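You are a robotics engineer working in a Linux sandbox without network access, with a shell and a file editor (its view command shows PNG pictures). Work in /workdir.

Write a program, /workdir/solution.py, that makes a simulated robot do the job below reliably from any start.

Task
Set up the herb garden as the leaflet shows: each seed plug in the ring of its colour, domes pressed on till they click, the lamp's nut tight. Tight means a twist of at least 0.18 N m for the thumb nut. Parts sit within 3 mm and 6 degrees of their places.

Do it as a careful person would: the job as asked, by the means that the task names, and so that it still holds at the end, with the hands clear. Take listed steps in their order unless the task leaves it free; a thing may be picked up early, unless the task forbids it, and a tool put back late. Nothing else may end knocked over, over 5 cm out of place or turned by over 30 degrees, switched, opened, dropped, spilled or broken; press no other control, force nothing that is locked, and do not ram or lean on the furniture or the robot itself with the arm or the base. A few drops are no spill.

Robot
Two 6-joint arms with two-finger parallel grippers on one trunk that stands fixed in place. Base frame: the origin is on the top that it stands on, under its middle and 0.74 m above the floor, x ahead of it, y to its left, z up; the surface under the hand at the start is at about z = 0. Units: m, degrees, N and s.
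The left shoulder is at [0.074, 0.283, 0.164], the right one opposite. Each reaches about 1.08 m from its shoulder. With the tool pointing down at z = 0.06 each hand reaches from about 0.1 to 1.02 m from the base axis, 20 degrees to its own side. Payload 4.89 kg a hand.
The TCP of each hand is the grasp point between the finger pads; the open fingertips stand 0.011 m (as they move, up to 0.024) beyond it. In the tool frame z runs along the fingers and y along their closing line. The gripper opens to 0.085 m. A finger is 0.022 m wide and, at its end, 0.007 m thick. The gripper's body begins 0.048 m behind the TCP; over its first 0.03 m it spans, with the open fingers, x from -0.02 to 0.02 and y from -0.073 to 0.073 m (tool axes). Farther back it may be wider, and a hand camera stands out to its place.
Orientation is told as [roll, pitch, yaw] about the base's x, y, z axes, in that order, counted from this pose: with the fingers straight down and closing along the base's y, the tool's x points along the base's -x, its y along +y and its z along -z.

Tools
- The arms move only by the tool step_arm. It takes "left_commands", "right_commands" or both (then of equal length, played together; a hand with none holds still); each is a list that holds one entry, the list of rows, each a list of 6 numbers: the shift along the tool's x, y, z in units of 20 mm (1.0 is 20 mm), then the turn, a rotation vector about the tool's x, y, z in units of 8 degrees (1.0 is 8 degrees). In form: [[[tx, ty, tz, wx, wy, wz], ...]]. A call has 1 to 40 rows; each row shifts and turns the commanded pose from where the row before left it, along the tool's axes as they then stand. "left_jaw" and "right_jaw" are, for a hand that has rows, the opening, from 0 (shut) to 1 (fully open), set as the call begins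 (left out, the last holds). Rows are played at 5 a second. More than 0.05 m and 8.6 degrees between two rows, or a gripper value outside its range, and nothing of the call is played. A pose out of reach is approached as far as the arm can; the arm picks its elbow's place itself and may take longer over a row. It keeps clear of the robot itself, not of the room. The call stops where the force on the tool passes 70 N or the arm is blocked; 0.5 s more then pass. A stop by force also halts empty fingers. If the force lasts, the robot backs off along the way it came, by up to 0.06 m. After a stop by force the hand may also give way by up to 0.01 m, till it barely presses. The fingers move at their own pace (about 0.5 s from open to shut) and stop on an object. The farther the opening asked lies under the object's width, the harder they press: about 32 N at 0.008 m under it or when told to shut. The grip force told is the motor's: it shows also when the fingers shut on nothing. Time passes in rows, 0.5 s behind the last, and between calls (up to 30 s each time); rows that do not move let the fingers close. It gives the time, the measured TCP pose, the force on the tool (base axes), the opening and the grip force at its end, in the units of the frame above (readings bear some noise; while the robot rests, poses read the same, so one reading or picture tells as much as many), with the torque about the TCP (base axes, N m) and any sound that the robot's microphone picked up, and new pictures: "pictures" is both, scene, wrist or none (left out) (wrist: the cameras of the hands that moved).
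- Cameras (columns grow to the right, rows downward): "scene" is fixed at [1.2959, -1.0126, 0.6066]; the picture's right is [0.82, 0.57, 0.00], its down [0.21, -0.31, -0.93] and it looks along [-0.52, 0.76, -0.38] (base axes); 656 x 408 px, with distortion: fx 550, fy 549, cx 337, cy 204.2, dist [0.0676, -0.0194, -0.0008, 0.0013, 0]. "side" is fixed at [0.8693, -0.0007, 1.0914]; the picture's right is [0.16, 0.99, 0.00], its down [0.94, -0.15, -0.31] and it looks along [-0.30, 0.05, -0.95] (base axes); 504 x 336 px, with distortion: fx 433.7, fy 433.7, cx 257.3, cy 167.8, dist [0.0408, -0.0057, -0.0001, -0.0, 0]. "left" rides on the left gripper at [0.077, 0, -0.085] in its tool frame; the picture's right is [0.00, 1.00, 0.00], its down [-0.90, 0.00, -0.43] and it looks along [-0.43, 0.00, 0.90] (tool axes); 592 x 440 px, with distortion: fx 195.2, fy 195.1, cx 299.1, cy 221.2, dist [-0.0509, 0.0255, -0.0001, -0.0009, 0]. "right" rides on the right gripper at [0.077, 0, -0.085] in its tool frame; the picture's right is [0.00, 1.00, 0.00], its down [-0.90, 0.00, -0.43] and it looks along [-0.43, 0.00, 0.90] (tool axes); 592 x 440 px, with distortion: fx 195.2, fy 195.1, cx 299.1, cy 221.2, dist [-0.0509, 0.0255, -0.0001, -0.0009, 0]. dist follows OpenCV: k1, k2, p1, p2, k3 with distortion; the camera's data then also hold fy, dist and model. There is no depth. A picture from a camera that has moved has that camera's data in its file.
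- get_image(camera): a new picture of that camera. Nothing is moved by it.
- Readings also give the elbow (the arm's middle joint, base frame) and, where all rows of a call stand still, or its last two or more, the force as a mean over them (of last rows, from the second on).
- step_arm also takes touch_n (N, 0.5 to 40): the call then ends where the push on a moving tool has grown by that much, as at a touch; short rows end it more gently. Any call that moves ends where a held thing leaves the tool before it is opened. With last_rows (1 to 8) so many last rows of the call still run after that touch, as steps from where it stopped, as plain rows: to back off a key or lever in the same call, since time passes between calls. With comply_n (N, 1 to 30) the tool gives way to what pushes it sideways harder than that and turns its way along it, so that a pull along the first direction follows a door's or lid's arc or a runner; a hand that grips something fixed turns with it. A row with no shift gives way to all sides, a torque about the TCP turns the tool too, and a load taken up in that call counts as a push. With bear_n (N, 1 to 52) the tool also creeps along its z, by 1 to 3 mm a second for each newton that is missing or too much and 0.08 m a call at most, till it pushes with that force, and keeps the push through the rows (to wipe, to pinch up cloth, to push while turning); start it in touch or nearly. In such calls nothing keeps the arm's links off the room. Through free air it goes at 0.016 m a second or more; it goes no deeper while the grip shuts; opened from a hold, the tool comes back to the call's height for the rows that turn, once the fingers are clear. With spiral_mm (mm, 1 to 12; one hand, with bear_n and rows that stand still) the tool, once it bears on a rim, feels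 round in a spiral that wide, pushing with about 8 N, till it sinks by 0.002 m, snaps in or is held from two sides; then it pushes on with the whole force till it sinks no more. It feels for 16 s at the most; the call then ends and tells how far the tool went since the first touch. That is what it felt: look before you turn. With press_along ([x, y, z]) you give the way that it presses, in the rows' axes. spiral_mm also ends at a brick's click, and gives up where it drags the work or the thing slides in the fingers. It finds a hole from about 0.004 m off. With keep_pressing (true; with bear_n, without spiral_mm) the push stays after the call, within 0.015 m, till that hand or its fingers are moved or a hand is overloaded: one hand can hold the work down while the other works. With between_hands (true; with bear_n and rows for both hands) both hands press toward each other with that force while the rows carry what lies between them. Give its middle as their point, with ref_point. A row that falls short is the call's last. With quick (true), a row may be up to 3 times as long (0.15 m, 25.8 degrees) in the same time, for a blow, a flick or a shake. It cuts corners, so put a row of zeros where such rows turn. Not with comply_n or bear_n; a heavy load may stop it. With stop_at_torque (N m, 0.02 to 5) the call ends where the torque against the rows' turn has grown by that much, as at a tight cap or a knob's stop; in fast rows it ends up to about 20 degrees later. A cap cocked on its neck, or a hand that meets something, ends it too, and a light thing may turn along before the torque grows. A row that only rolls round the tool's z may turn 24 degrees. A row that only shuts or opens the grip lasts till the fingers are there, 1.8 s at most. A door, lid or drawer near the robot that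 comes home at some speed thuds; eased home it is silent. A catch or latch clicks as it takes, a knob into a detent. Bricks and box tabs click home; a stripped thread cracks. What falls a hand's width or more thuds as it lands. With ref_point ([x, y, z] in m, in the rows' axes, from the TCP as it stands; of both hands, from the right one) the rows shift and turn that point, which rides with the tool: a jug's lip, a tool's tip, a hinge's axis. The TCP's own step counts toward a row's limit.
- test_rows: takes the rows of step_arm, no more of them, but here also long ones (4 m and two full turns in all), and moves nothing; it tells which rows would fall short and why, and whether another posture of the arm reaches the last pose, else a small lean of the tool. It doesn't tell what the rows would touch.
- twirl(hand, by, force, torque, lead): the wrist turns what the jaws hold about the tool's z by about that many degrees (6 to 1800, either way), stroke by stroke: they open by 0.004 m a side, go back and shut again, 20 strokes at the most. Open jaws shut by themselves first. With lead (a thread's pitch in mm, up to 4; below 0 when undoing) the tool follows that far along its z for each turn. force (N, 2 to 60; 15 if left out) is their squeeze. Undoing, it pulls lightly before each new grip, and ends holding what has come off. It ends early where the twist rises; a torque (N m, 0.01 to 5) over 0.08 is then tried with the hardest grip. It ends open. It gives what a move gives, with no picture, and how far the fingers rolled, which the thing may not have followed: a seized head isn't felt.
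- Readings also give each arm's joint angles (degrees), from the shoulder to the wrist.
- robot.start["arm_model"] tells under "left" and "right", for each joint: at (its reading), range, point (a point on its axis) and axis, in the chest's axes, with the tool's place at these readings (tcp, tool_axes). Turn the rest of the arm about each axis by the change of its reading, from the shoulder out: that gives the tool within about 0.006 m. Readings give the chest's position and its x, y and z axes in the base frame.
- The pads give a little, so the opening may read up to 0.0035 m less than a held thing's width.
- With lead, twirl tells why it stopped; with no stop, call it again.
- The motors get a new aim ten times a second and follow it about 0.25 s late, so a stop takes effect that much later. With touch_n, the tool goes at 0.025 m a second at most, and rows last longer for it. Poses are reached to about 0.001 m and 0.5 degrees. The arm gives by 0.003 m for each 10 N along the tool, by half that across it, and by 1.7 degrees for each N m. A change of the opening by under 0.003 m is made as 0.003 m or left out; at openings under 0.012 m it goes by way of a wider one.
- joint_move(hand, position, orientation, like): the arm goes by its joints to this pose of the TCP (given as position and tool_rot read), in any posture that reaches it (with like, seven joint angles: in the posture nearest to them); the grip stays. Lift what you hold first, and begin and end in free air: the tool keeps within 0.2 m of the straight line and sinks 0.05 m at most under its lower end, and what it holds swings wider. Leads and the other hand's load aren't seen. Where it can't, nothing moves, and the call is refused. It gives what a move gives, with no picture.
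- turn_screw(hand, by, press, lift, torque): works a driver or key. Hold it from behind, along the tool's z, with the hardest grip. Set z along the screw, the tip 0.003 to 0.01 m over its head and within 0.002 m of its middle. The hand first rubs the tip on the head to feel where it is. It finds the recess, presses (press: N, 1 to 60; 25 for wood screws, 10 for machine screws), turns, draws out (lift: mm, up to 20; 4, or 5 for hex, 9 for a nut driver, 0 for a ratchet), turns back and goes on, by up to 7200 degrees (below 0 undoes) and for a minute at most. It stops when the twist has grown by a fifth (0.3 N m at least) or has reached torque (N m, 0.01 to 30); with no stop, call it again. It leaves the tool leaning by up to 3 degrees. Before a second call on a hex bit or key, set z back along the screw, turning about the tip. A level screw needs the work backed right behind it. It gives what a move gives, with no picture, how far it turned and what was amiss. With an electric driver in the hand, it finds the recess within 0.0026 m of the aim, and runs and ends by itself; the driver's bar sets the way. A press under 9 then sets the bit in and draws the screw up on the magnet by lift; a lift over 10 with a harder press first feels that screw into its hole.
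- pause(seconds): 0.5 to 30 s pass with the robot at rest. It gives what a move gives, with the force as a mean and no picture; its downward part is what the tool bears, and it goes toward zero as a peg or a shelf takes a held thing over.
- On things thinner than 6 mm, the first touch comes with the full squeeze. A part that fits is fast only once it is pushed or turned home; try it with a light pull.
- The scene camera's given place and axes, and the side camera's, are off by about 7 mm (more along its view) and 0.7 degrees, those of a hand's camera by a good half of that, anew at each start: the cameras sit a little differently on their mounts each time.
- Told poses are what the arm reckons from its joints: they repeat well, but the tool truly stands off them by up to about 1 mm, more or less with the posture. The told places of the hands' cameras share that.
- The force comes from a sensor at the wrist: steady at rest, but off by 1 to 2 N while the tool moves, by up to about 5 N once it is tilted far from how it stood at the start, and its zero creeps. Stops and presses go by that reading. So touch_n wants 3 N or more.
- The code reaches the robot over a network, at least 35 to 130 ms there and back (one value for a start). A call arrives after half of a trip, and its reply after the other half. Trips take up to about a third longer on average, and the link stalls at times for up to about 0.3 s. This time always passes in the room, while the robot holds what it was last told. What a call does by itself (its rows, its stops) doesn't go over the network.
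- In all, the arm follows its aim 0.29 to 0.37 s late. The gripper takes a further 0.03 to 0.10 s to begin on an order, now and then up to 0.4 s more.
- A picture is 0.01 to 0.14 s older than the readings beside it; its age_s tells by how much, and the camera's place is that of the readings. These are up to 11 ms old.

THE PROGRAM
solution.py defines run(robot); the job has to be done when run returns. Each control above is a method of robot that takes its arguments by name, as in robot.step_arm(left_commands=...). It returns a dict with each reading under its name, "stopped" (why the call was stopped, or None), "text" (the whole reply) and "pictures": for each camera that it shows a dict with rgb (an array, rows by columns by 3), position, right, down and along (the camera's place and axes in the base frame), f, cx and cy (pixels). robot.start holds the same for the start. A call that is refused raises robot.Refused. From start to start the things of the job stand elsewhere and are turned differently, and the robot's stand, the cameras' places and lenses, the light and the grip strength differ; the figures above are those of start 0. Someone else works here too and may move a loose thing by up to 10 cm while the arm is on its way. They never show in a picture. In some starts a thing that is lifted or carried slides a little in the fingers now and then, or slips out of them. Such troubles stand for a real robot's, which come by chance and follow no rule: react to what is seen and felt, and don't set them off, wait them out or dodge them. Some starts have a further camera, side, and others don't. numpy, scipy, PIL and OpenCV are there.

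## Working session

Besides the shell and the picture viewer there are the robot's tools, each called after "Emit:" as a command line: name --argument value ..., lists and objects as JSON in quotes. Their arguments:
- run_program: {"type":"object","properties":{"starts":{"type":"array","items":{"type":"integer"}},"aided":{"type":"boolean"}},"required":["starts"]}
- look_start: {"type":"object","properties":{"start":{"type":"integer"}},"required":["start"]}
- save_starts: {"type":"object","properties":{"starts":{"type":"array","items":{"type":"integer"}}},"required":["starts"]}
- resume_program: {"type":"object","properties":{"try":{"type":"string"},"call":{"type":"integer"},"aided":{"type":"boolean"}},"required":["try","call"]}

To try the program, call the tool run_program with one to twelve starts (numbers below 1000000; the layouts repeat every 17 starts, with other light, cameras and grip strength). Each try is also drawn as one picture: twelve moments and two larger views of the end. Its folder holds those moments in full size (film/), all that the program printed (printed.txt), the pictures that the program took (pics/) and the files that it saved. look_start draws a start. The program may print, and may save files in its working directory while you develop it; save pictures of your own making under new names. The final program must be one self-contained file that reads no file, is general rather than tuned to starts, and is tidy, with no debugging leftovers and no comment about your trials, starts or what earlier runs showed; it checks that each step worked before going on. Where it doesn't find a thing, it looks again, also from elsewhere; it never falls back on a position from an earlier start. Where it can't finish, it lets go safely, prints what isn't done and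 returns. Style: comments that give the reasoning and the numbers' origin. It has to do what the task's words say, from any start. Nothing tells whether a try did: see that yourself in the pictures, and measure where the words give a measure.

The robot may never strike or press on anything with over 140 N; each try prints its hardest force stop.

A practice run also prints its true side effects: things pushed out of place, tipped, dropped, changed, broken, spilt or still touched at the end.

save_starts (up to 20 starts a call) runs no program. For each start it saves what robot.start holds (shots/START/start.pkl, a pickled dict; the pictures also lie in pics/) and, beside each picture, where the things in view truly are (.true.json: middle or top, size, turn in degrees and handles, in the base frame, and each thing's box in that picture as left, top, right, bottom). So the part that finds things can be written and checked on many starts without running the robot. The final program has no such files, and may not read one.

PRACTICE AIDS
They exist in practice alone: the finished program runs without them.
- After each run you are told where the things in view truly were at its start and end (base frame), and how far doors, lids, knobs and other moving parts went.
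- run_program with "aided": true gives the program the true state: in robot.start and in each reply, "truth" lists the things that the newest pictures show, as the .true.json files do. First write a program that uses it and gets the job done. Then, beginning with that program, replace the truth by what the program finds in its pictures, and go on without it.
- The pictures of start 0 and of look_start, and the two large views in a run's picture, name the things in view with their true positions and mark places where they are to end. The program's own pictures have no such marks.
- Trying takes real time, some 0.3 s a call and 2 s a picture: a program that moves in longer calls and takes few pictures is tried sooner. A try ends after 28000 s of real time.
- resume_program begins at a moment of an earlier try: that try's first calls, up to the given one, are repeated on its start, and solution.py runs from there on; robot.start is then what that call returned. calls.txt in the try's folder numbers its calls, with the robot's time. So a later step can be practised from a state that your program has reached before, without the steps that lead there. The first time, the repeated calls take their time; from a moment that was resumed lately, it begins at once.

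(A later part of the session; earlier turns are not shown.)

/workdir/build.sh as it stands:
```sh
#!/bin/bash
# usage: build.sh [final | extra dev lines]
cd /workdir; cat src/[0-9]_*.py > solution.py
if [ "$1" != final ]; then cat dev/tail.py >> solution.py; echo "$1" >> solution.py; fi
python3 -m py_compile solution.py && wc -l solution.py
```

```bash
cd /workdir && awk 'length>100' src/*.py; cp -r src tmp/src_028; ./build.sh "$(python3 dev/mkhook.py "{1043:{'post':(0.08,0)},1046:{'post':(0.09,0),'deck':(-0.6,0)},1048:{'post':(0.07,0),'deck':(-0.8,0)}}")"
```

```text
1978 solution.py
```

Emit:
run_program --starts '[1043,1046,1048,1052,1053,1054,1055,1056,1057,1058,1059,1060]' --aided true

```text
start 1043: the program ran to its end; ended at 2041 s after 902 calls; force stops 0; side effects: none; picture: runs/028_start1043/film.png
truly, at the start (base frame, m): herb tank middle [0.518, -0.066, 0.038], turned -152.0 degrees; planting deck middle [0.45, -0.376, 0.016], turned 90.0 degrees; net basket middle [0.548, -0.466, 0.035], turned 90.0 degrees; basil seed plug middle [0.612, 0.289, 0.04], turned 90.0 degrees; net basket middle [0.547, -0.376, 0.035], turned 90.0 degrees; chive seed plug middle [0.612, 0.154, 0.04], turned 90.0 degrees; net basket middle [0.547, -0.286, 0.035], turned 90.0 degrees; catnip seed plug middle [0.612, 0.221, 0.04], turned 90.0 degrees; lamp post middle [0.542, 0.255, 0.022], turned 180.0 degrees; grow lamp middle [0.442, 0.254, 0.019], turned 90.0 degrees; clear dome middle [0.624, -0.465, 0.023], turned 90.0 degrees; clear dome middle [0.623, -0.376, 0.023], turned 90.0 degrees; clear dome middle [0.623, -0.286, 0.023], turned 90.0 degrees; thumb nut middle [0.612, 0.354, 0.013], turned 90.0 degrees; herb garden tray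 middle [0.52, 0.254, 0.009], turned 90.0 degrees; herb garden tray middle [0.525, -0.376, 0.008], turned 90.0 degrees
truly, at the end (base frame, m): herb tank middle [0.516, -0.068, 0.038], turned -153.0 degrees; planting deck middle [0.511, -0.057, 0.079], turned -153.0 degrees; net basket middle [0.585, -0.025, 0.074], turned 132.0 degrees; basil seed plug middle [0.586, -0.025, 0.083], turned 55.0 degrees; net basket middle [0.515, -0.061, 0.074], turned 131.0 degrees; chive seed plug middle [0.514, -0.061, 0.083], turned 70.0 degrees; net basket middle [0.443, -0.098, 0.074], turned 122.0 degrees; catnip seed plug middle [0.443, -0.097, 0.083], turned 58.0 degrees; lamp post middle [0.438, -0.366, 0.017], turned -119.0 degrees; grow lamp middle [0.439, 0.253, 0.019], turned 93.0 degrees; clear dome middle [0.585, -0.025, 0.116], turned 134.0 degrees; clear dome middle [0.515, -0.061, 0.116], turned 129.0 degrees; clear dome middle [0.443, -0.098, 0.116], turned 118.0 degrees; thumb nut middle [0.614, 0.354, 0.013], turned 90.0 degrees; herb garden tray middle [0.525, -0.376, 0.008], turned 90.0 degrees; herb garden tray middle [0.521, 0.255, 0.009], turned 90.0 degrees
[243] test drop of the post 0.08 0 [0.542 0.255 0.101]
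[244]    # 244 ['heard: thud']
[246] The post has to be tried again: the post is not in the fingers.
[264] The post has to be tried again: the post could not be taken as it lay.
[411] The post has to be tried again: the post does not go in.
[562] The post has to be tried again: the post does not go in.
[718] The post has to be tried again: the post does not go in.
[879] The post has to be tried again: the post does not go in.
[889] The post has to be tried again: the fingers met something on the way to the post.
[889] Gave up: the post could not be fitted.
[902] Not done: post, lamp, thumb nut.
[902] calls 902 cpu 421 wall 3803
[902] steps ended at [66, 82, 100, 118, 135, 151, 167, 191, 212, 233]

start 1046: the program ran to its end; ended at 1023 s after 385 calls; force stops 0; side effects: none; picture: runs/028_start1046/film.png
truly, at the start (base frame, m): herb tank middle [0.506, -0.037, 0.038], turned 158.0 degrees; planting deck middle [0.45, -0.315, 0.016], turned 87.0 degrees; net basket middle [0.543, -0.409, 0.035], turned 87.0 degrees; basil seed plug middle [0.621, 0.304, 0.04], turned 84.0 degrees; net basket middle [0.547, -0.32, 0.035], turned 87.0 degrees; chive seed plug middle [0.606, 0.17, 0.04], turned 84.0 degrees; net basket middle [0.551, -0.23, 0.035], turned 87.0 degrees; catnip seed plug middle [0.613, 0.237, 0.04], turned 84.0 degrees; lamp post middle [0.547, 0.277, 0.022], turned 174.0 degrees; grow lamp middle [0.447, 0.288, 0.019], turned 84.0 degrees; clear dome middle [0.619, -0.413, 0.023], turned 87.0 degrees; clear dome middle [0.623, -0.323, 0.023], turned 87.0 degrees; clear dome middle [0.627, -0.234, 0.023], turned 87.0 degrees; thumb nut middle [0.628, 0.369, 0.013], turned 84.0 degrees; herb garden tray middle [0.525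, -0.319, 0.008], turned 87.0 degrees; herb garden tray middle [0.525, 0.279, 0.009], turned 84.0 degrees
truly, at the end (base frame, m): herb tank middle [0.506, -0.037, 0.038], turned 157.0 degrees; planting deck middle [0.511, -0.026, 0.079], turned 157.0 degrees; net basket middle [0.584, -0.063, 0.074], turned 122.0 degrees; basil seed plug middle [0.584, -0.063, 0.083], turned 46.0 degrees; net basket middle [0.51, -0.032, 0.074], turned 115.0 degrees; chive seed plug middle [0.51, -0.031, 0.083], turned 60.0 degrees; net basket middle [0.435, 0.0, 0.074], turned 65.0 degrees; catnip seed plug middle [0.435, 0.0, 0.083], turned 44.0 degrees; lamp post middle [0.485, -0.087, 0.139], turned 157.0 degrees; grow lamp middle [0.498, -0.057, 0.228], turned 156.0 degrees; clear dome middle [0.584, -0.063, 0.116], turned 125.0 degrees; clear dome middle [0.51, -0.032, 0.116], turned 117.0 degrees; clear dome middle [0.435, 0.0, 0.116], turned 111.0 degrees; thumb nut middle [0.486, -0.086, 0.246], turned 12.0 degrees; green shorts middle [0.286, -0.612, 0.036], its own corners (two of the hem, then the upper outer ends) [[0.246, -0.66, 0.005], [0.356, -0.641, 0.005], [0.373, -0.663, 0.03], [0.243, -0.703, 0.009]], the middle of its top edge [0.371, -0.62, 0.049], 19% lying open; clothes basket middle [0.295, -0.61, 0.043], turned 90.0 degrees
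[58] test drop of the deck -0.6 0 [ 0.492 -0.154  0.11 ]
[61] The deck has to be tried again: the deck is not in the fingers.
[287] test drop of the post 0.09 0 [0.548 0.278 0.109]
[288]    # 288 ['heard: thud']
[290] The post has to be tried again: the post is not in the fingers.
[385] The herb garden is set up.
[385] calls 385 cpu 102 wall 1666
[385] steps ended at [106, 133, 149, 165, 182, 198, 214, 235, 255, 276, 328, 347, 370]

start 1048: the program ran to its end; ended at 1102 s after 403 calls; force stops 0; side effects: none; picture: runs/028_start1048/film.png
truly, at the start (base frame, m): herb tank middle [0.53, -0.131, 0.038], turned -154.0 degrees; planting deck middle [0.442, -0.414, 0.016], turned 88.0 degrees; net basket middle [0.535, -0.507, 0.035], turned 88.0 degrees; basil seed plug middle [0.606, 0.276, 0.04], turned 98.0 degrees; net basket middle [0.539, -0.417, 0.035], turned 88.0 degrees; chive seed plug middle [0.626, 0.143, 0.04], turned 98.0 degrees; net basket middle [0.542, -0.328, 0.035], turned 88.0 degrees; catnip seed plug middle [0.616, 0.209, 0.04], turned 98.0 degrees; lamp post middle [0.542, 0.232, 0.022], turned -172.0 degrees; grow lamp middle [0.443, 0.216, 0.019], turned 98.0 degrees; clear dome middle [0.611, -0.51, 0.023], turned 88.0 degrees; clear dome middle [0.615, -0.42, 0.023], turned 88.0 degrees; clear dome middle [0.618, -0.33, 0.023], turned 88.0 degrees; thumb nut middle [0.597, 0.34, 0.013], turned 98.0 degrees; herb garden tray middle [0.517, -0.416, 0.008], turned 88.0 degrees; herb garden tray middle [0.52, 0.228, 0.009], turned 98.0 degrees
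truly, at the end (base frame, m): herb tank middle [0.529, -0.132, 0.038], turned -154.0 degrees; planting deck middle [0.525, -0.121, 0.079], turned -154.0 degrees; net basket middle [0.528, -0.125, 0.074], turned 125.0 degrees; basil seed plug middle [0.599, -0.089, 0.083], turned 73.0 degrees; net basket middle [0.599, -0.09, 0.074], turned 118.0 degrees; chive seed plug middle [0.528, -0.126, 0.083], turned 73.0 degrees; net basket middle [0.456, -0.161, 0.074], turned 95.0 degrees; catnip seed plug middle [0.456, -0.16, 0.083], turned 64.0 degrees; lamp post middle [0.553, -0.18, 0.139], turned -154.0 degrees; grow lamp middle [0.539, -0.151, 0.228], turned -155.0 degrees; clear dome middle [0.528, -0.125, 0.116], turned 123.0 degrees; clear dome middle [0.599, -0.09, 0.116], turned 85.0 degrees; clear dome middle [0.456, -0.161, 0.116], turned 115.0 degrees; thumb nut middle [0.552, -0.179, 0.246], turned 26.0 degrees; herb garden tray middle [0.517, -0.416, 0.008], turned 88.0 degrees; herb garden leaflet middle [0.203, -0.073, 0.133], turned 101.0 degrees
[56] test drop of the deck -0.8 0 [ 0.503 -0.09   0.11 ]
[59] The deck has to be tried again: the deck is not in the fingers.
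[243] The purple dome has to be tried again: the dome was not where it had been seen.
[294] test drop of the post 0.07 0 [0.542 0.232 0.09 ]
[297] The post has to be tried again: the post is not in the fingers.
[403] The herb garden is set up.
[403] calls 403 cpu 114 wall 1810
[403] steps ended at [85, 101, 119, 136, 155, 171, 187, 235, 263, 282, 347, 365, 389]

start 1052: the program ran to its end; ended at 876 s after 319 calls; force stops 0; side effects: none; picture: runs/028_start1052/film.png
truly, at the start (base frame, m): herb tank middle [0.521, -0.013, 0.038], turned 88.0 degrees; planting deck middle [0.451, -0.332, 0.016], turned 94.0 degrees; net basket middle [0.555, -0.414, 0.035], turned 94.0 degrees; basil seed plug middle [0.61, 0.361, 0.04], turned 87.0 degrees; net basket middle [0.548, -0.325, 0.035], turned 94.0 degrees; chive seed plug middle [0.603, 0.227, 0.04], turned 87.0 degrees; net basket middle [0.541, -0.235, 0.035], turned 94.0 degrees; catnip seed plug middle [0.607, 0.294, 0.04], turned 87.0 degrees; lamp post middle [0.539, 0.331, 0.022], turned 177.0 degrees; grow lamp middle [0.438, 0.336, 0.019], turned 87.0 degrees; clear dome middle [0.631, -0.408, 0.023], turned 94.0 degrees; clear dome middle [0.624, -0.319, 0.023], turned 94.0 degrees; clear dome middle [0.617, -0.229, 0.023], turned 94.0 degrees; thumb nut middle [0.614, 0.426, 0.013], turned 87.0 degrees; herb garden tray middle [0.526, -0.326, 0.008], turned 94.0 degrees; herb garden tray middle [0.517, 0.331, 0.009], turned 87.0 degrees
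truly, at the end (base frame, m): herb tank middle [0.521, -0.013, 0.038], turned 88.0 degrees; planting deck middle [0.533, -0.013, 0.079], turned 88.0 degrees; net basket middle [0.525, -0.092, 0.074], turned 131.0 degrees; basil seed plug middle [0.525, -0.092, 0.083], turned 39.0 degrees; net basket middle [0.527, -0.013, 0.074], turned 146.0 degrees; chive seed plug middle [0.528, -0.013, 0.083], turned 56.0 degrees; net basket middle [0.53, 0.067, 0.074], turned 121.0 degrees; catnip seed plug middle [0.53, 0.066, 0.083], turned 55.0 degrees; lamp post middle [0.467, -0.012, 0.139], turned -92.0 degrees; grow lamp middle [0.499, -0.013, 0.228], turned 87.0 degrees; clear dome middle [0.525, -0.092, 0.116], turned 134.0 degrees; clear dome middle [0.527, -0.013, 0.116], turned 122.0 degrees; clear dome middle [0.53, 0.067, 0.116], turned 120.0 degrees; thumb nut middle [0.468, -0.012, 0.246], turned 34.0 degrees; herb garden leaflet middle [0.228, -0.105, 0.133], turned 96.0 degrees; herb garden tray middle [0.526, -0.326, 0.008], turned 94.0 degrees
[93] The purple basket has to be tried again: the basket was not where it had been seen.
[319] The herb garden is set up.
[319] calls 319 cpu 90 wall 1510
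[319] steps ended at [66, 85, 109, 126, 145, 163, 179, 200, 218, 237, 261, 279, 305]

start 1053: the program ran to its end; ended at 869 s after 310 calls; force stops 0; side effects: none; picture: runs/028_start1053/film.png
truly, at the start (base frame, m): herb tank middle [0.524, -0.069, 0.038], turned 8.0 degrees; planting deck middle [0.432, -0.401, 0.016], turned 90.0 degrees; net basket middle [0.529, -0.491, 0.035], turned 90.0 degrees; basil seed plug middle [0.605, 0.271, 0.04], turned 88.0 degrees; net basket middle [0.529, -0.401, 0.035], turned 90.0 degrees; chive seed plug middle [0.6, 0.136, 0.04], turned 88.0 degrees; net basket middle [0.529, -0.311, 0.035], turned 90.0 degrees; catnip seed plug middle [0.603, 0.203, 0.04], turned 88.0 degrees; lamp post middle [0.534, 0.239, 0.022], turned 178.0 degrees; grow lamp middle [0.433, 0.242, 0.019], turned 88.0 degrees; clear dome middle [0.605, -0.491, 0.023], turned 90.0 degrees; clear dome middle [0.605, -0.401, 0.023], turned 90.0 degrees; clear dome middle [0.605, -0.311, 0.023], turned 90.0 degrees; thumb nut middle [0.607, 0.336, 0.013], turned 88.0 degrees; herb garden tray middle [0.507, -0.401, 0.008], turned 90.0 degrees; herb garden tray middle [0.512, 0.239, 0.009], turned 88.0 degrees
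truly, at the end (base frame, m): herb tank middle [0.524, -0.069, 0.038], turned 8.0 degrees; planting deck middle [0.526, -0.081, 0.079], turned 8.0 degrees; net basket middle [0.526, -0.074, 0.074], turned 144.0 degrees; basil seed plug middle [0.447, -0.087, 0.083], turned 54.0 degrees; net basket middle [0.447, -0.087, 0.074], turned 129.0 degrees; chive seed plug middle [0.526, -0.074, 0.083], turned 70.0 degrees; net basket middle [0.605, -0.064, 0.074], turned 105.0 degrees; catnip seed plug middle [0.605, -0.064, 0.083], turned 65.0 degrees; lamp post middle [0.517, -0.016, 0.139], turned 8.0 degrees; grow lamp middle [0.521, -0.048, 0.228], turned 8.0 degrees; clear dome middle [0.526, -0.074, 0.116], turned 142.0 degrees; clear dome middle [0.447, -0.087, 0.116], turned 129.0 degrees; clear dome middle [0.605, -0.064, 0.116], turned 108.0 degrees; thumb nut middle [0.517, -0.017, 0.246], turned 32.0 degrees; herb garden tray middle [0.507, -0.401, 0.008], turned 90.0 degrees; herb garden tray middle [0.512, 0.239, 0.009], turned 88.0 degrees
[310] The herb garden is set up.
[310] calls 310 cpu 82 wall 1408
[310] steps ended at [66, 82, 98, 114, 131, 149, 166, 189, 209, 232, 254, 271, 295]

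start 1054: the program ran to its end; ended at 881 s after 306 calls; force stops 0; side effects: none; picture: runs/028_start1054/film.png
truly, at the start (base frame, m): herb tank middle [0.515, -0.074, 0.038], turned 7.0 degrees; planting deck middle [0.44, -0.315, 0.016], turned 90.0 degrees; net basket middle [0.537, -0.404, 0.035], turned 90.0 degrees; basil seed plug middle [0.636, 0.336, 0.04], turned 89.0 degrees; net basket middle [0.537, -0.315, 0.035], turned 90.0 degrees; chive seed plug middle [0.634, 0.201, 0.04], turned 89.0 degrees; net basket middle [0.537, -0.225, 0.035], turned 90.0 degrees; catnip seed plug middle [0.635, 0.268, 0.04], turned 89.0 degrees; lamp post middle [0.566, 0.303, 0.022], turned 179.0 degrees; grow lamp middle [0.465, 0.305, 0.019], turned 89.0 degrees; clear dome middle [0.613, -0.404, 0.023], turned 90.0 degrees; clear dome middle [0.613, -0.315, 0.023], turned 90.0 degrees; clear dome middle [0.613, -0.225, 0.023], turned 90.0 degrees; thumb nut middle [0.638, 0.401, 0.013], turned 89.0 degrees; herb garden tray middle [0.544, 0.303, 0.009], turned 89.0 degrees; herb garden tray middle [0.515, -0.315, 0.008], turned 90.0 degrees
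truly, at the end (base frame, m): herb tank middle [0.515, -0.074, 0.038], turned 7.0 degrees; planting deck middle [0.517, -0.085, 0.079], turned 7.0 degrees; net basket middle [0.437, -0.088, 0.074], turned 127.0 degrees; basil seed plug middle [0.438, -0.088, 0.083], turned 37.0 degrees; net basket middle [0.517, -0.079, 0.074], turned 111.0 degrees; chive seed plug middle [0.518, -0.079, 0.083], turned 59.0 degrees; net basket middle [0.596, -0.069, 0.074], turned 96.0 degrees; catnip seed plug middle [0.597, -0.069, 0.083], turned 51.0 degrees; lamp post middle [0.509, -0.02, 0.139], turned 7.0 degrees; grow lamp middle [0.512, -0.052, 0.228], turned 6.0 degrees; clear dome middle [0.437, -0.088, 0.116], turned 127.0 degrees; clear dome middle [0.517, -0.079, 0.116], turned 110.0 degrees; clear dome middle [0.596, -0.069, 0.116], turned 107.0 degrees; thumb nut middle [0.509, -0.022, 0.246], turned 10.0 degrees; herb garden leaflet middle [0.226, -0.099, 0.133], turned 96.0 degrees; herb garden tray middle [0.515, -0.315, 0.008], turned 90.0 degrees
[306] The herb garden is set up.
[306] calls 306 cpu 94 wall 1499
[306] steps ended at [64, 80, 96, 112, 130, 146, 162, 183, 203, 225, 250, 269, 292]

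start 1055: the program ran to its end; ended at 884 s after 326 calls; force stops 0; side effects: none; picture: runs/028_start1055/film.png
truly, at the start (base frame, m): herb tank middle [0.528, -0.111, 0.038], turned 166.0 degrees; planting deck middle [0.448, -0.426, 0.016], turned 96.0 degrees; net basket middle [0.554, -0.504, 0.035], turned 96.0 degrees; basil seed plug middle [0.629, 0.232, 0.04], turned 91.0 degrees; net basket middle [0.544, -0.415, 0.035], turned 96.0 degrees; chive seed plug middle [0.631, 0.097, 0.04], turned 91.0 degrees; net basket middle [0.535, -0.326, 0.035], turned 96.0 degrees; catnip seed plug middle [0.63, 0.164, 0.04], turned 91.0 degrees; lamp post middle [0.56, 0.197, 0.022], turned -179.0 degrees; grow lamp middle [0.459, 0.196, 0.019], turned 91.0 degrees; clear dome middle [0.63, -0.496, 0.023], turned 96.0 degrees; clear dome middle [0.62, -0.407, 0.023], turned 96.0 degrees; clear dome middle [0.61, -0.318, 0.023], turned 96.0 degrees; thumb nut middle [0.629, 0.297, 0.013], turned 91.0 degrees; herb garden tray middle [0.538, 0.196, 0.009], turned 91.0 degrees; herb garden tray middle [0.523, -0.417, 0.008], turned 96.0 degrees
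truly, at the end (base frame, m): herb tank middle [0.528, -0.112, 0.038], turned 165.0 degrees; planting deck middle [0.532, -0.1, 0.079], turned 165.0 degrees; net basket middle [0.53, -0.105, 0.074], turned 138.0 degrees; basil seed plug middle [0.608, -0.126, 0.083], turned 61.0 degrees; net basket middle [0.608, -0.126, 0.074], turned 124.0 degrees; chive seed plug middle [0.531, -0.105, 0.083], turned 78.0 degrees; net basket middle [0.454, -0.085, 0.074], turned 132.0 degrees; catnip seed plug middle [0.454, -0.085, 0.083], turned 57.0 degrees; lamp post middle [0.514, -0.164, 0.139], turned 165.0 degrees; grow lamp middle [0.523, -0.133, 0.228], turned 164.0 degrees; clear dome middle [0.53, -0.105, 0.116], turned 139.0 degrees; clear dome middle [0.608, -0.126, 0.116], turned 128.0 degrees; clear dome middle [0.454, -0.085, 0.116], turned 125.0 degrees; thumb nut middle [0.515, -0.163, 0.246], turned 34.0 degrees; herb garden tray middle [0.523, -0.417, 0.008], turned 96.0 degrees; green shorts middle [0.286, -0.712, 0.036], its own corners (two of the hem, then the upper outer ends) [[0.246, -0.76, 0.005], [0.356, -0.741, 0.005], [0.373, -0.763, 0.03], [0.243, -0.803, 0.009]], the middle of its top edge [0.371, -0.72, 0.049], 19% lying open
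[326] The herb garden is set up.
[326] calls 326 cpu 101 wall 1550
[326] steps ended at [67, 83, 99, 116, 135, 151, 167, 188, 209, 231, 269, 288, 311]

start 1056: the program ran to its end; ended at 829 s after 292 calls; force stops 0; side effects: none; picture: runs/028_start1056/film.png
truly, at the start (base frame, m): herb tank middle [0.463, -0.093, 0.038], turned -33.0 degrees; planting deck middle [0.386, -0.408, 0.016], turned 89.0 degrees; net basket middle [0.481, -0.5, 0.035], turned 89.0 degrees; basil seed plug middle [0.568, 0.238, 0.04], turned 87.0 degrees; net basket middle [0.483, -0.41, 0.035], turned 89.0 degrees; chive seed plug middle [0.56, 0.103, 0.04], turned 87.0 degrees; net basket middle [0.486, -0.321, 0.035], turned 89.0 degrees; catnip seed plug middle [0.564, 0.17, 0.04], turned 87.0 degrees; lamp post middle [0.496, 0.207, 0.022], turned 177.0 degrees; grow lamp middle [0.396, 0.213, 0.019], turned 87.0 degrees; clear dome middle [0.557, -0.502, 0.023], turned 89.0 degrees; clear dome middle [0.559, -0.412, 0.023], turned 89.0 degrees; clear dome middle [0.562, -0.323, 0.023], turned 89.0 degrees; thumb nut middle [0.572, 0.303, 0.013], turned 87.0 degrees; herb garden tray middle [0.461, -0.41, 0.008], turned 89.0 degrees; herb garden tray middle [0.474, 0.208, 0.009], turned 87.0 degrees
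truly, at the end (base frame, m): herb tank middle [0.463, -0.093, 0.038], turned -33.0 degrees; planting deck middle [0.457, -0.102, 0.079], turned -33.0 degrees; net basket middle [0.527, -0.141, 0.074], turned 128.0 degrees; basil seed plug middle [0.394, -0.053, 0.083], turned 50.0 degrees; net basket middle [0.461, -0.097, 0.074], turned 130.0 degrees; chive seed plug middle [0.46, -0.097, 0.083], turned 70.0 degrees; net basket middle [0.393, -0.053, 0.074], turned 117.0 degrees; catnip seed plug middle [0.527, -0.141, 0.083], turned 53.0 degrees; lamp post middle [0.492, -0.047, 0.139], turned -33.0 degrees; grow lamp middle [0.473, -0.074, 0.228], turned -34.0 degrees; clear dome middle [0.527, -0.141, 0.116], turned 121.0 degrees; clear dome middle [0.393, -0.053, 0.116], turned 140.0 degrees; clear dome middle [0.461, -0.097, 0.116], turned 122.0 degrees; thumb nut middle [0.491, -0.048, 0.246], turned 44.0 degrees; herb garden tray middle [0.461, -0.41, 0.008], turned 89.0 degrees; herb garden tray middle [0.474, 0.208, 0.009], turned 87.0 degrees
[292] The herb garden is set up.
[292] calls 292 cpu 95 wall 1439
[292] steps ended at [54, 70, 86, 104, 122, 139, 155, 178, 201, 223, 249, 268, 291]

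start 1057: the program ran to its end; ended at 927 s after 348 calls; force stops 0; side effects: none; picture: runs/028_start1057/film.png
truly, at the start (base frame, m): herb tank middle [0.512, -0.121, 0.038], turned 90.0 degrees; planting deck middle [0.435, -0.431, 0.016], turned 92.0 degrees; net basket middle [0.535, -0.517, 0.035], turned 92.0 degrees; basil seed plug middle [0.618, 0.244, 0.04], turned 89.0 degrees; net basket middle [0.532, -0.428, 0.035], turned 92.0 degrees; chive seed plug middle [0.615, 0.109, 0.04], turned 89.0 degrees; net basket middle [0.529, -0.338, 0.035], turned 92.0 degrees; catnip seed plug middle [0.616, 0.176, 0.04], turned 89.0 degrees; lamp post middle [0.547, 0.211, 0.022], turned 179.0 degrees; grow lamp middle [0.447, 0.212, 0.019], turned 89.0 degrees; clear dome middle [0.611, -0.515, 0.023], turned 92.0 degrees; clear dome middle [0.608, -0.425, 0.023], turned 92.0 degrees; clear dome middle [0.605, -0.336, 0.023], turned 92.0 degrees; thumb nut middle [0.619, 0.309, 0.013], turned 89.0 degrees; herb garden tray middle [0.525, 0.211, 0.009], turned 89.0 degrees; herb garden tray middle [0.51, -0.428, 0.008], turned 92.0 degrees
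truly, at the end (base frame, m): herb tank middle [0.512, -0.121, 0.038], turned 90.0 degrees; planting deck middle [0.524, -0.121, 0.079], turned 89.0 degrees; net basket middle [0.52, -0.041, 0.074], turned 133.0 degrees; basil seed plug middle [0.519, -0.201, 0.083], turned 42.0 degrees; net basket middle [0.518, -0.201, 0.074], turned 120.0 degrees; chive seed plug middle [0.52, -0.121, 0.083], turned 62.0 degrees; net basket middle [0.52, -0.121, 0.074], turned 108.0 degrees; catnip seed plug middle [0.52, -0.041, 0.083], turned 71.0 degrees; lamp post middle [0.458, -0.121, 0.139], turned -90.0 degrees; grow lamp middle [0.491, -0.121, 0.228], turned 88.0 degrees; clear dome middle [0.52, -0.041, 0.116], turned 149.0 degrees; clear dome middle [0.518, -0.201, 0.116], turned 121.0 degrees; clear dome middle [0.52, -0.121, 0.116], turned 121.0 degrees; thumb nut middle [0.46, -0.121, 0.246], turned 26.0 degrees; herb garden leaflet middle [0.22, -0.137, 0.133], turned 82.0 degrees; herb garden tray middle [0.51, -0.428, 0.008], turned 92.0 degrees
[348] The herb garden is set up.
[348] calls 348 cpu 90 wall 1638
[348] steps ended at [65, 81, 98, 114, 132, 148, 166, 189, 208, 226, 290, 311, 334]

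start 1058: the program ran to its end; ended at 883 s after 299 calls; force stops 0; side effects: none; picture: runs/028_start1058/film.png
truly, at the start (base frame, m): herb tank middle [0.532, -0.114, 0.038], turned -158.0 degrees; planting deck middle [0.453, -0.406, 0.016], turned 83.0 degrees; net basket middle [0.538, -0.507, 0.035], turned 83.0 degrees; basil seed plug middle [0.634, 0.264, 0.04], turned 88.0 degrees; net basket middle [0.55, -0.418, 0.035], turned 83.0 degrees; chive seed plug middle [0.628, 0.129, 0.04], turned 88.0 degrees; net basket middle [0.561, -0.33, 0.035], turned 83.0 degrees; catnip seed plug middle [0.631, 0.196, 0.04], turned 88.0 degrees; lamp post middle [0.562, 0.232, 0.022], turned 178.0 degrees; grow lamp middle [0.462, 0.236, 0.019], turned 88.0 degrees; clear dome middle [0.614, -0.517, 0.023], turned 83.0 degrees; clear dome middle [0.625, -0.428, 0.023], turned 83.0 degrees; clear dome middle [0.636, -0.339, 0.023], turned 83.0 degrees; thumb nut middle [0.636, 0.329, 0.013], turned 88.0 degrees; herb garden tray middle [0.528, -0.416, 0.008], turned 83.0 degrees; herb garden tray middle [0.54, 0.233, 0.009], turned 88.0 degrees
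truly, at the end (base frame, m): herb tank middle [0.532, -0.114, 0.038], turned -158.0 degrees; planting deck middle [0.528, -0.102, 0.079], turned -158.0 degrees; net basket middle [0.531, -0.107, 0.074], turned 129.0 degrees; basil seed plug middle [0.604, -0.076, 0.083], turned 50.0 degrees; net basket middle [0.604, -0.077, 0.074], turned 123.0 degrees; chive seed plug middle [0.531, -0.107, 0.083], turned 68.0 degrees; net basket middle [0.457, -0.138, 0.074], turned 105.0 degrees; catnip seed plug middle [0.457, -0.138, 0.083], turned 50.0 degrees; lamp post middle [0.552, -0.164, 0.139], turned 22.0 degrees; grow lamp middle [0.54, -0.134, 0.228], turned -158.0 degrees; clear dome middle [0.457, -0.138, 0.116], turned 130.0 degrees; clear dome middle [0.604, -0.077, 0.116], turned 119.0 degrees; clear dome middle [0.531, -0.107, 0.116], turned 105.0 degrees; thumb nut middle [0.552, -0.163, 0.246], turned 32.0 degrees; herb garden tray middle [0.528, -0.416, 0.008], turned 83.0 degrees; green shorts middle [0.286, -0.712, 0.036], its own corners (two of the hem, then the upper outer ends) [[0.246, -0.76, 0.005], [0.356, -0.741, 0.005], [0.373, -0.763, 0.03], [0.243, -0.803, 0.009]], the middle of its top edge [0.371, -0.72, 0.049], 19% lying open
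[184] The purple dome has to be tried again: the dome was not where it had been seen.
[299] The herb garden is set up.
[299] calls 299 cpu 96 wall 1475
[299] steps ended at [56, 72, 88, 104, 121, 138, 156, 176, 203, 230, 253, 272, 298]

start 1059: the program ran to its end; ended at 860 s after 303 calls; force stops 0; side effects: none; picture: runs/028_start1059/film.png
truly, at the start (base frame, m): herb tank middle [0.518, -0.142, 0.038], turned 7.0 degrees; planting deck middle [0.433, -0.432, 0.016], turned 92.0 degrees; net basket middle [0.533, -0.519, 0.035], turned 92.0 degrees; basil seed plug middle [0.634, 0.262, 0.04], turned 90.0 degrees; net basket middle [0.53, -0.429, 0.035], turned 92.0 degrees; chive seed plug middle [0.635, 0.127, 0.04], turned 90.0 degrees; net basket middle [0.527, -0.34, 0.035], turned 92.0 degrees; catnip seed plug middle [0.634, 0.194, 0.04], turned 90.0 degrees; lamp post middle [0.564, 0.227, 0.022], turned -180.0 degrees; grow lamp middle [0.464, 0.227, 0.019], turned 90.0 degrees; clear dome middle [0.609, -0.516, 0.023], turned 92.0 degrees; clear dome middle [0.606, -0.427, 0.023], turned 92.0 degrees; clear dome middle [0.603, -0.337, 0.023], turned 92.0 degrees; thumb nut middle [0.634, 0.327, 0.013], turned 90.0 degrees; herb garden tray middle [0.508, -0.43, 0.008], turned 92.0 degrees; herb garden tray middle [0.542, 0.227, 0.009], turned 90.0 degrees
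truly, at the end (base frame, m): herb tank middle [0.518, -0.141, 0.038], turned 7.0 degrees; planting deck middle [0.52, -0.153, 0.079], turned 7.0 degrees; net basket middle [0.599, -0.137, 0.074], turned 131.0 degrees; basil seed plug middle [0.44, -0.157, 0.083], turned 46.0 degrees; net basket middle [0.44, -0.157, 0.074], turned 128.0 degrees; chive seed plug middle [0.521, -0.147, 0.083], turned 64.0 degrees; net basket middle [0.52, -0.147, 0.074], turned 113.0 degrees; catnip seed plug middle [0.599, -0.137, 0.083], turned 63.0 degrees; lamp post middle [0.511, -0.088, 0.139], turned 7.0 degrees; grow lamp middle [0.515, -0.12, 0.228], turned 7.0 degrees; clear dome middle [0.599, -0.137, 0.116], turned 135.0 degrees; clear dome middle [0.44, -0.157, 0.116], turned 125.0 degrees; clear dome middle [0.52, -0.147, 0.116], turned 123.0 degrees; thumb nut middle [0.511, -0.089, 0.246], turned 32.0 degrees; herb garden leaflet middle [0.21, -0.144, 0.133], turned 96.0 degrees; herb garden tray middle [0.508, -0.43, 0.008], turned 92.0 degrees
[303] The herb garden is set up.
[303] calls 303 cpu 88 wall 1425
[303] steps ended at [65, 82, 98, 114, 132, 148, 164, 184, 204, 223, 248, 266, 289]

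start 1060: the program ran to its end; ended at 912 s after 328 calls; force stops 0; side effects: none; picture: runs/028_start1060/film.png
truly, at the start (base frame, m): herb tank middle [0.518, -0.066, 0.038], turned -152.0 degrees; planting deck middle [0.45, -0.376, 0.016], turned 90.0 degrees; net basket middle [0.548, -0.466, 0.035], turned 90.0 degrees; basil seed plug middle [0.612, 0.289, 0.04], turned 90.0 degrees; net basket middle [0.547, -0.376, 0.035], turned 90.0 degrees; chive seed plug middle [0.612, 0.154, 0.04], turned 90.0 degrees; net basket middle [0.547, -0.286, 0.035], turned 90.0 degrees; catnip seed plug middle [0.612, 0.221, 0.04], turned 90.0 degrees; lamp post middle [0.542, 0.255, 0.022], turned 180.0 degrees; grow lamp middle [0.442, 0.254, 0.019], turned 90.0 degrees; clear dome middle [0.624, -0.465, 0.023], turned 90.0 degrees; clear dome middle [0.623, -0.376, 0.023], turned 90.0 degrees; clear dome middle [0.623, -0.286, 0.023], turned 90.0 degrees; thumb nut middle [0.612, 0.354, 0.013], turned 90.0 degrees; herb garden tray middle [0.52, 0.254, 0.009], turned 90.0 degrees; herb garden tray middle [0.525, -0.376, 0.008], turned 90.0 degrees
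truly, at the end (base frame, m): herb tank middle [0.518, -0.066, 0.038], turned -153.0 degrees; planting deck middle [0.514, -0.056, 0.079], turned -153.0 degrees; net basket middle [0.588, -0.024, 0.074], turned 132.0 degrees; basil seed plug middle [0.589, -0.023, 0.083], turned 59.0 degrees; net basket middle [0.517, -0.06, 0.074], turned 132.0 degrees; chive seed plug middle [0.518, -0.06, 0.083], turned 69.0 degrees; net basket middle [0.446, -0.097, 0.074], turned 129.0 degrees; catnip seed plug middle [0.446, -0.097, 0.083], turned 54.0 degrees; lamp post middle [0.543, -0.115, 0.139], turned 27.0 degrees; grow lamp middle [0.528, -0.086, 0.228], turned -154.0 degrees; clear dome middle [0.588, -0.024, 0.116], turned 132.0 degrees; clear dome middle [0.517, -0.06, 0.116], turned 119.0 degrees; clear dome middle [0.446, -0.097, 0.116], turned 115.0 degrees; thumb nut middle [0.542, -0.114, 0.246], turned 4.0 degrees; herb garden tray middle [0.525, -0.376, 0.008], turned 90.0 degrees; green shorts middle [0.286, -0.662, 0.036], its own corners (two of the hem, then the upper outer ends) [[0.246, -0.71, 0.005], [0.356, -0.691, 0.005], [0.373, -0.713, 0.03], [0.243, -0.753, 0.009]], the middle of its top edge [0.371, -0.67, 0.049], 19% lying open
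[328] The herb garden is set up.
[328] calls 328 cpu 105 wall 1619
[328] steps ended at [67, 83, 99, 116, 133, 151, 167, 188, 209, 228, 258, 275, 314]
```

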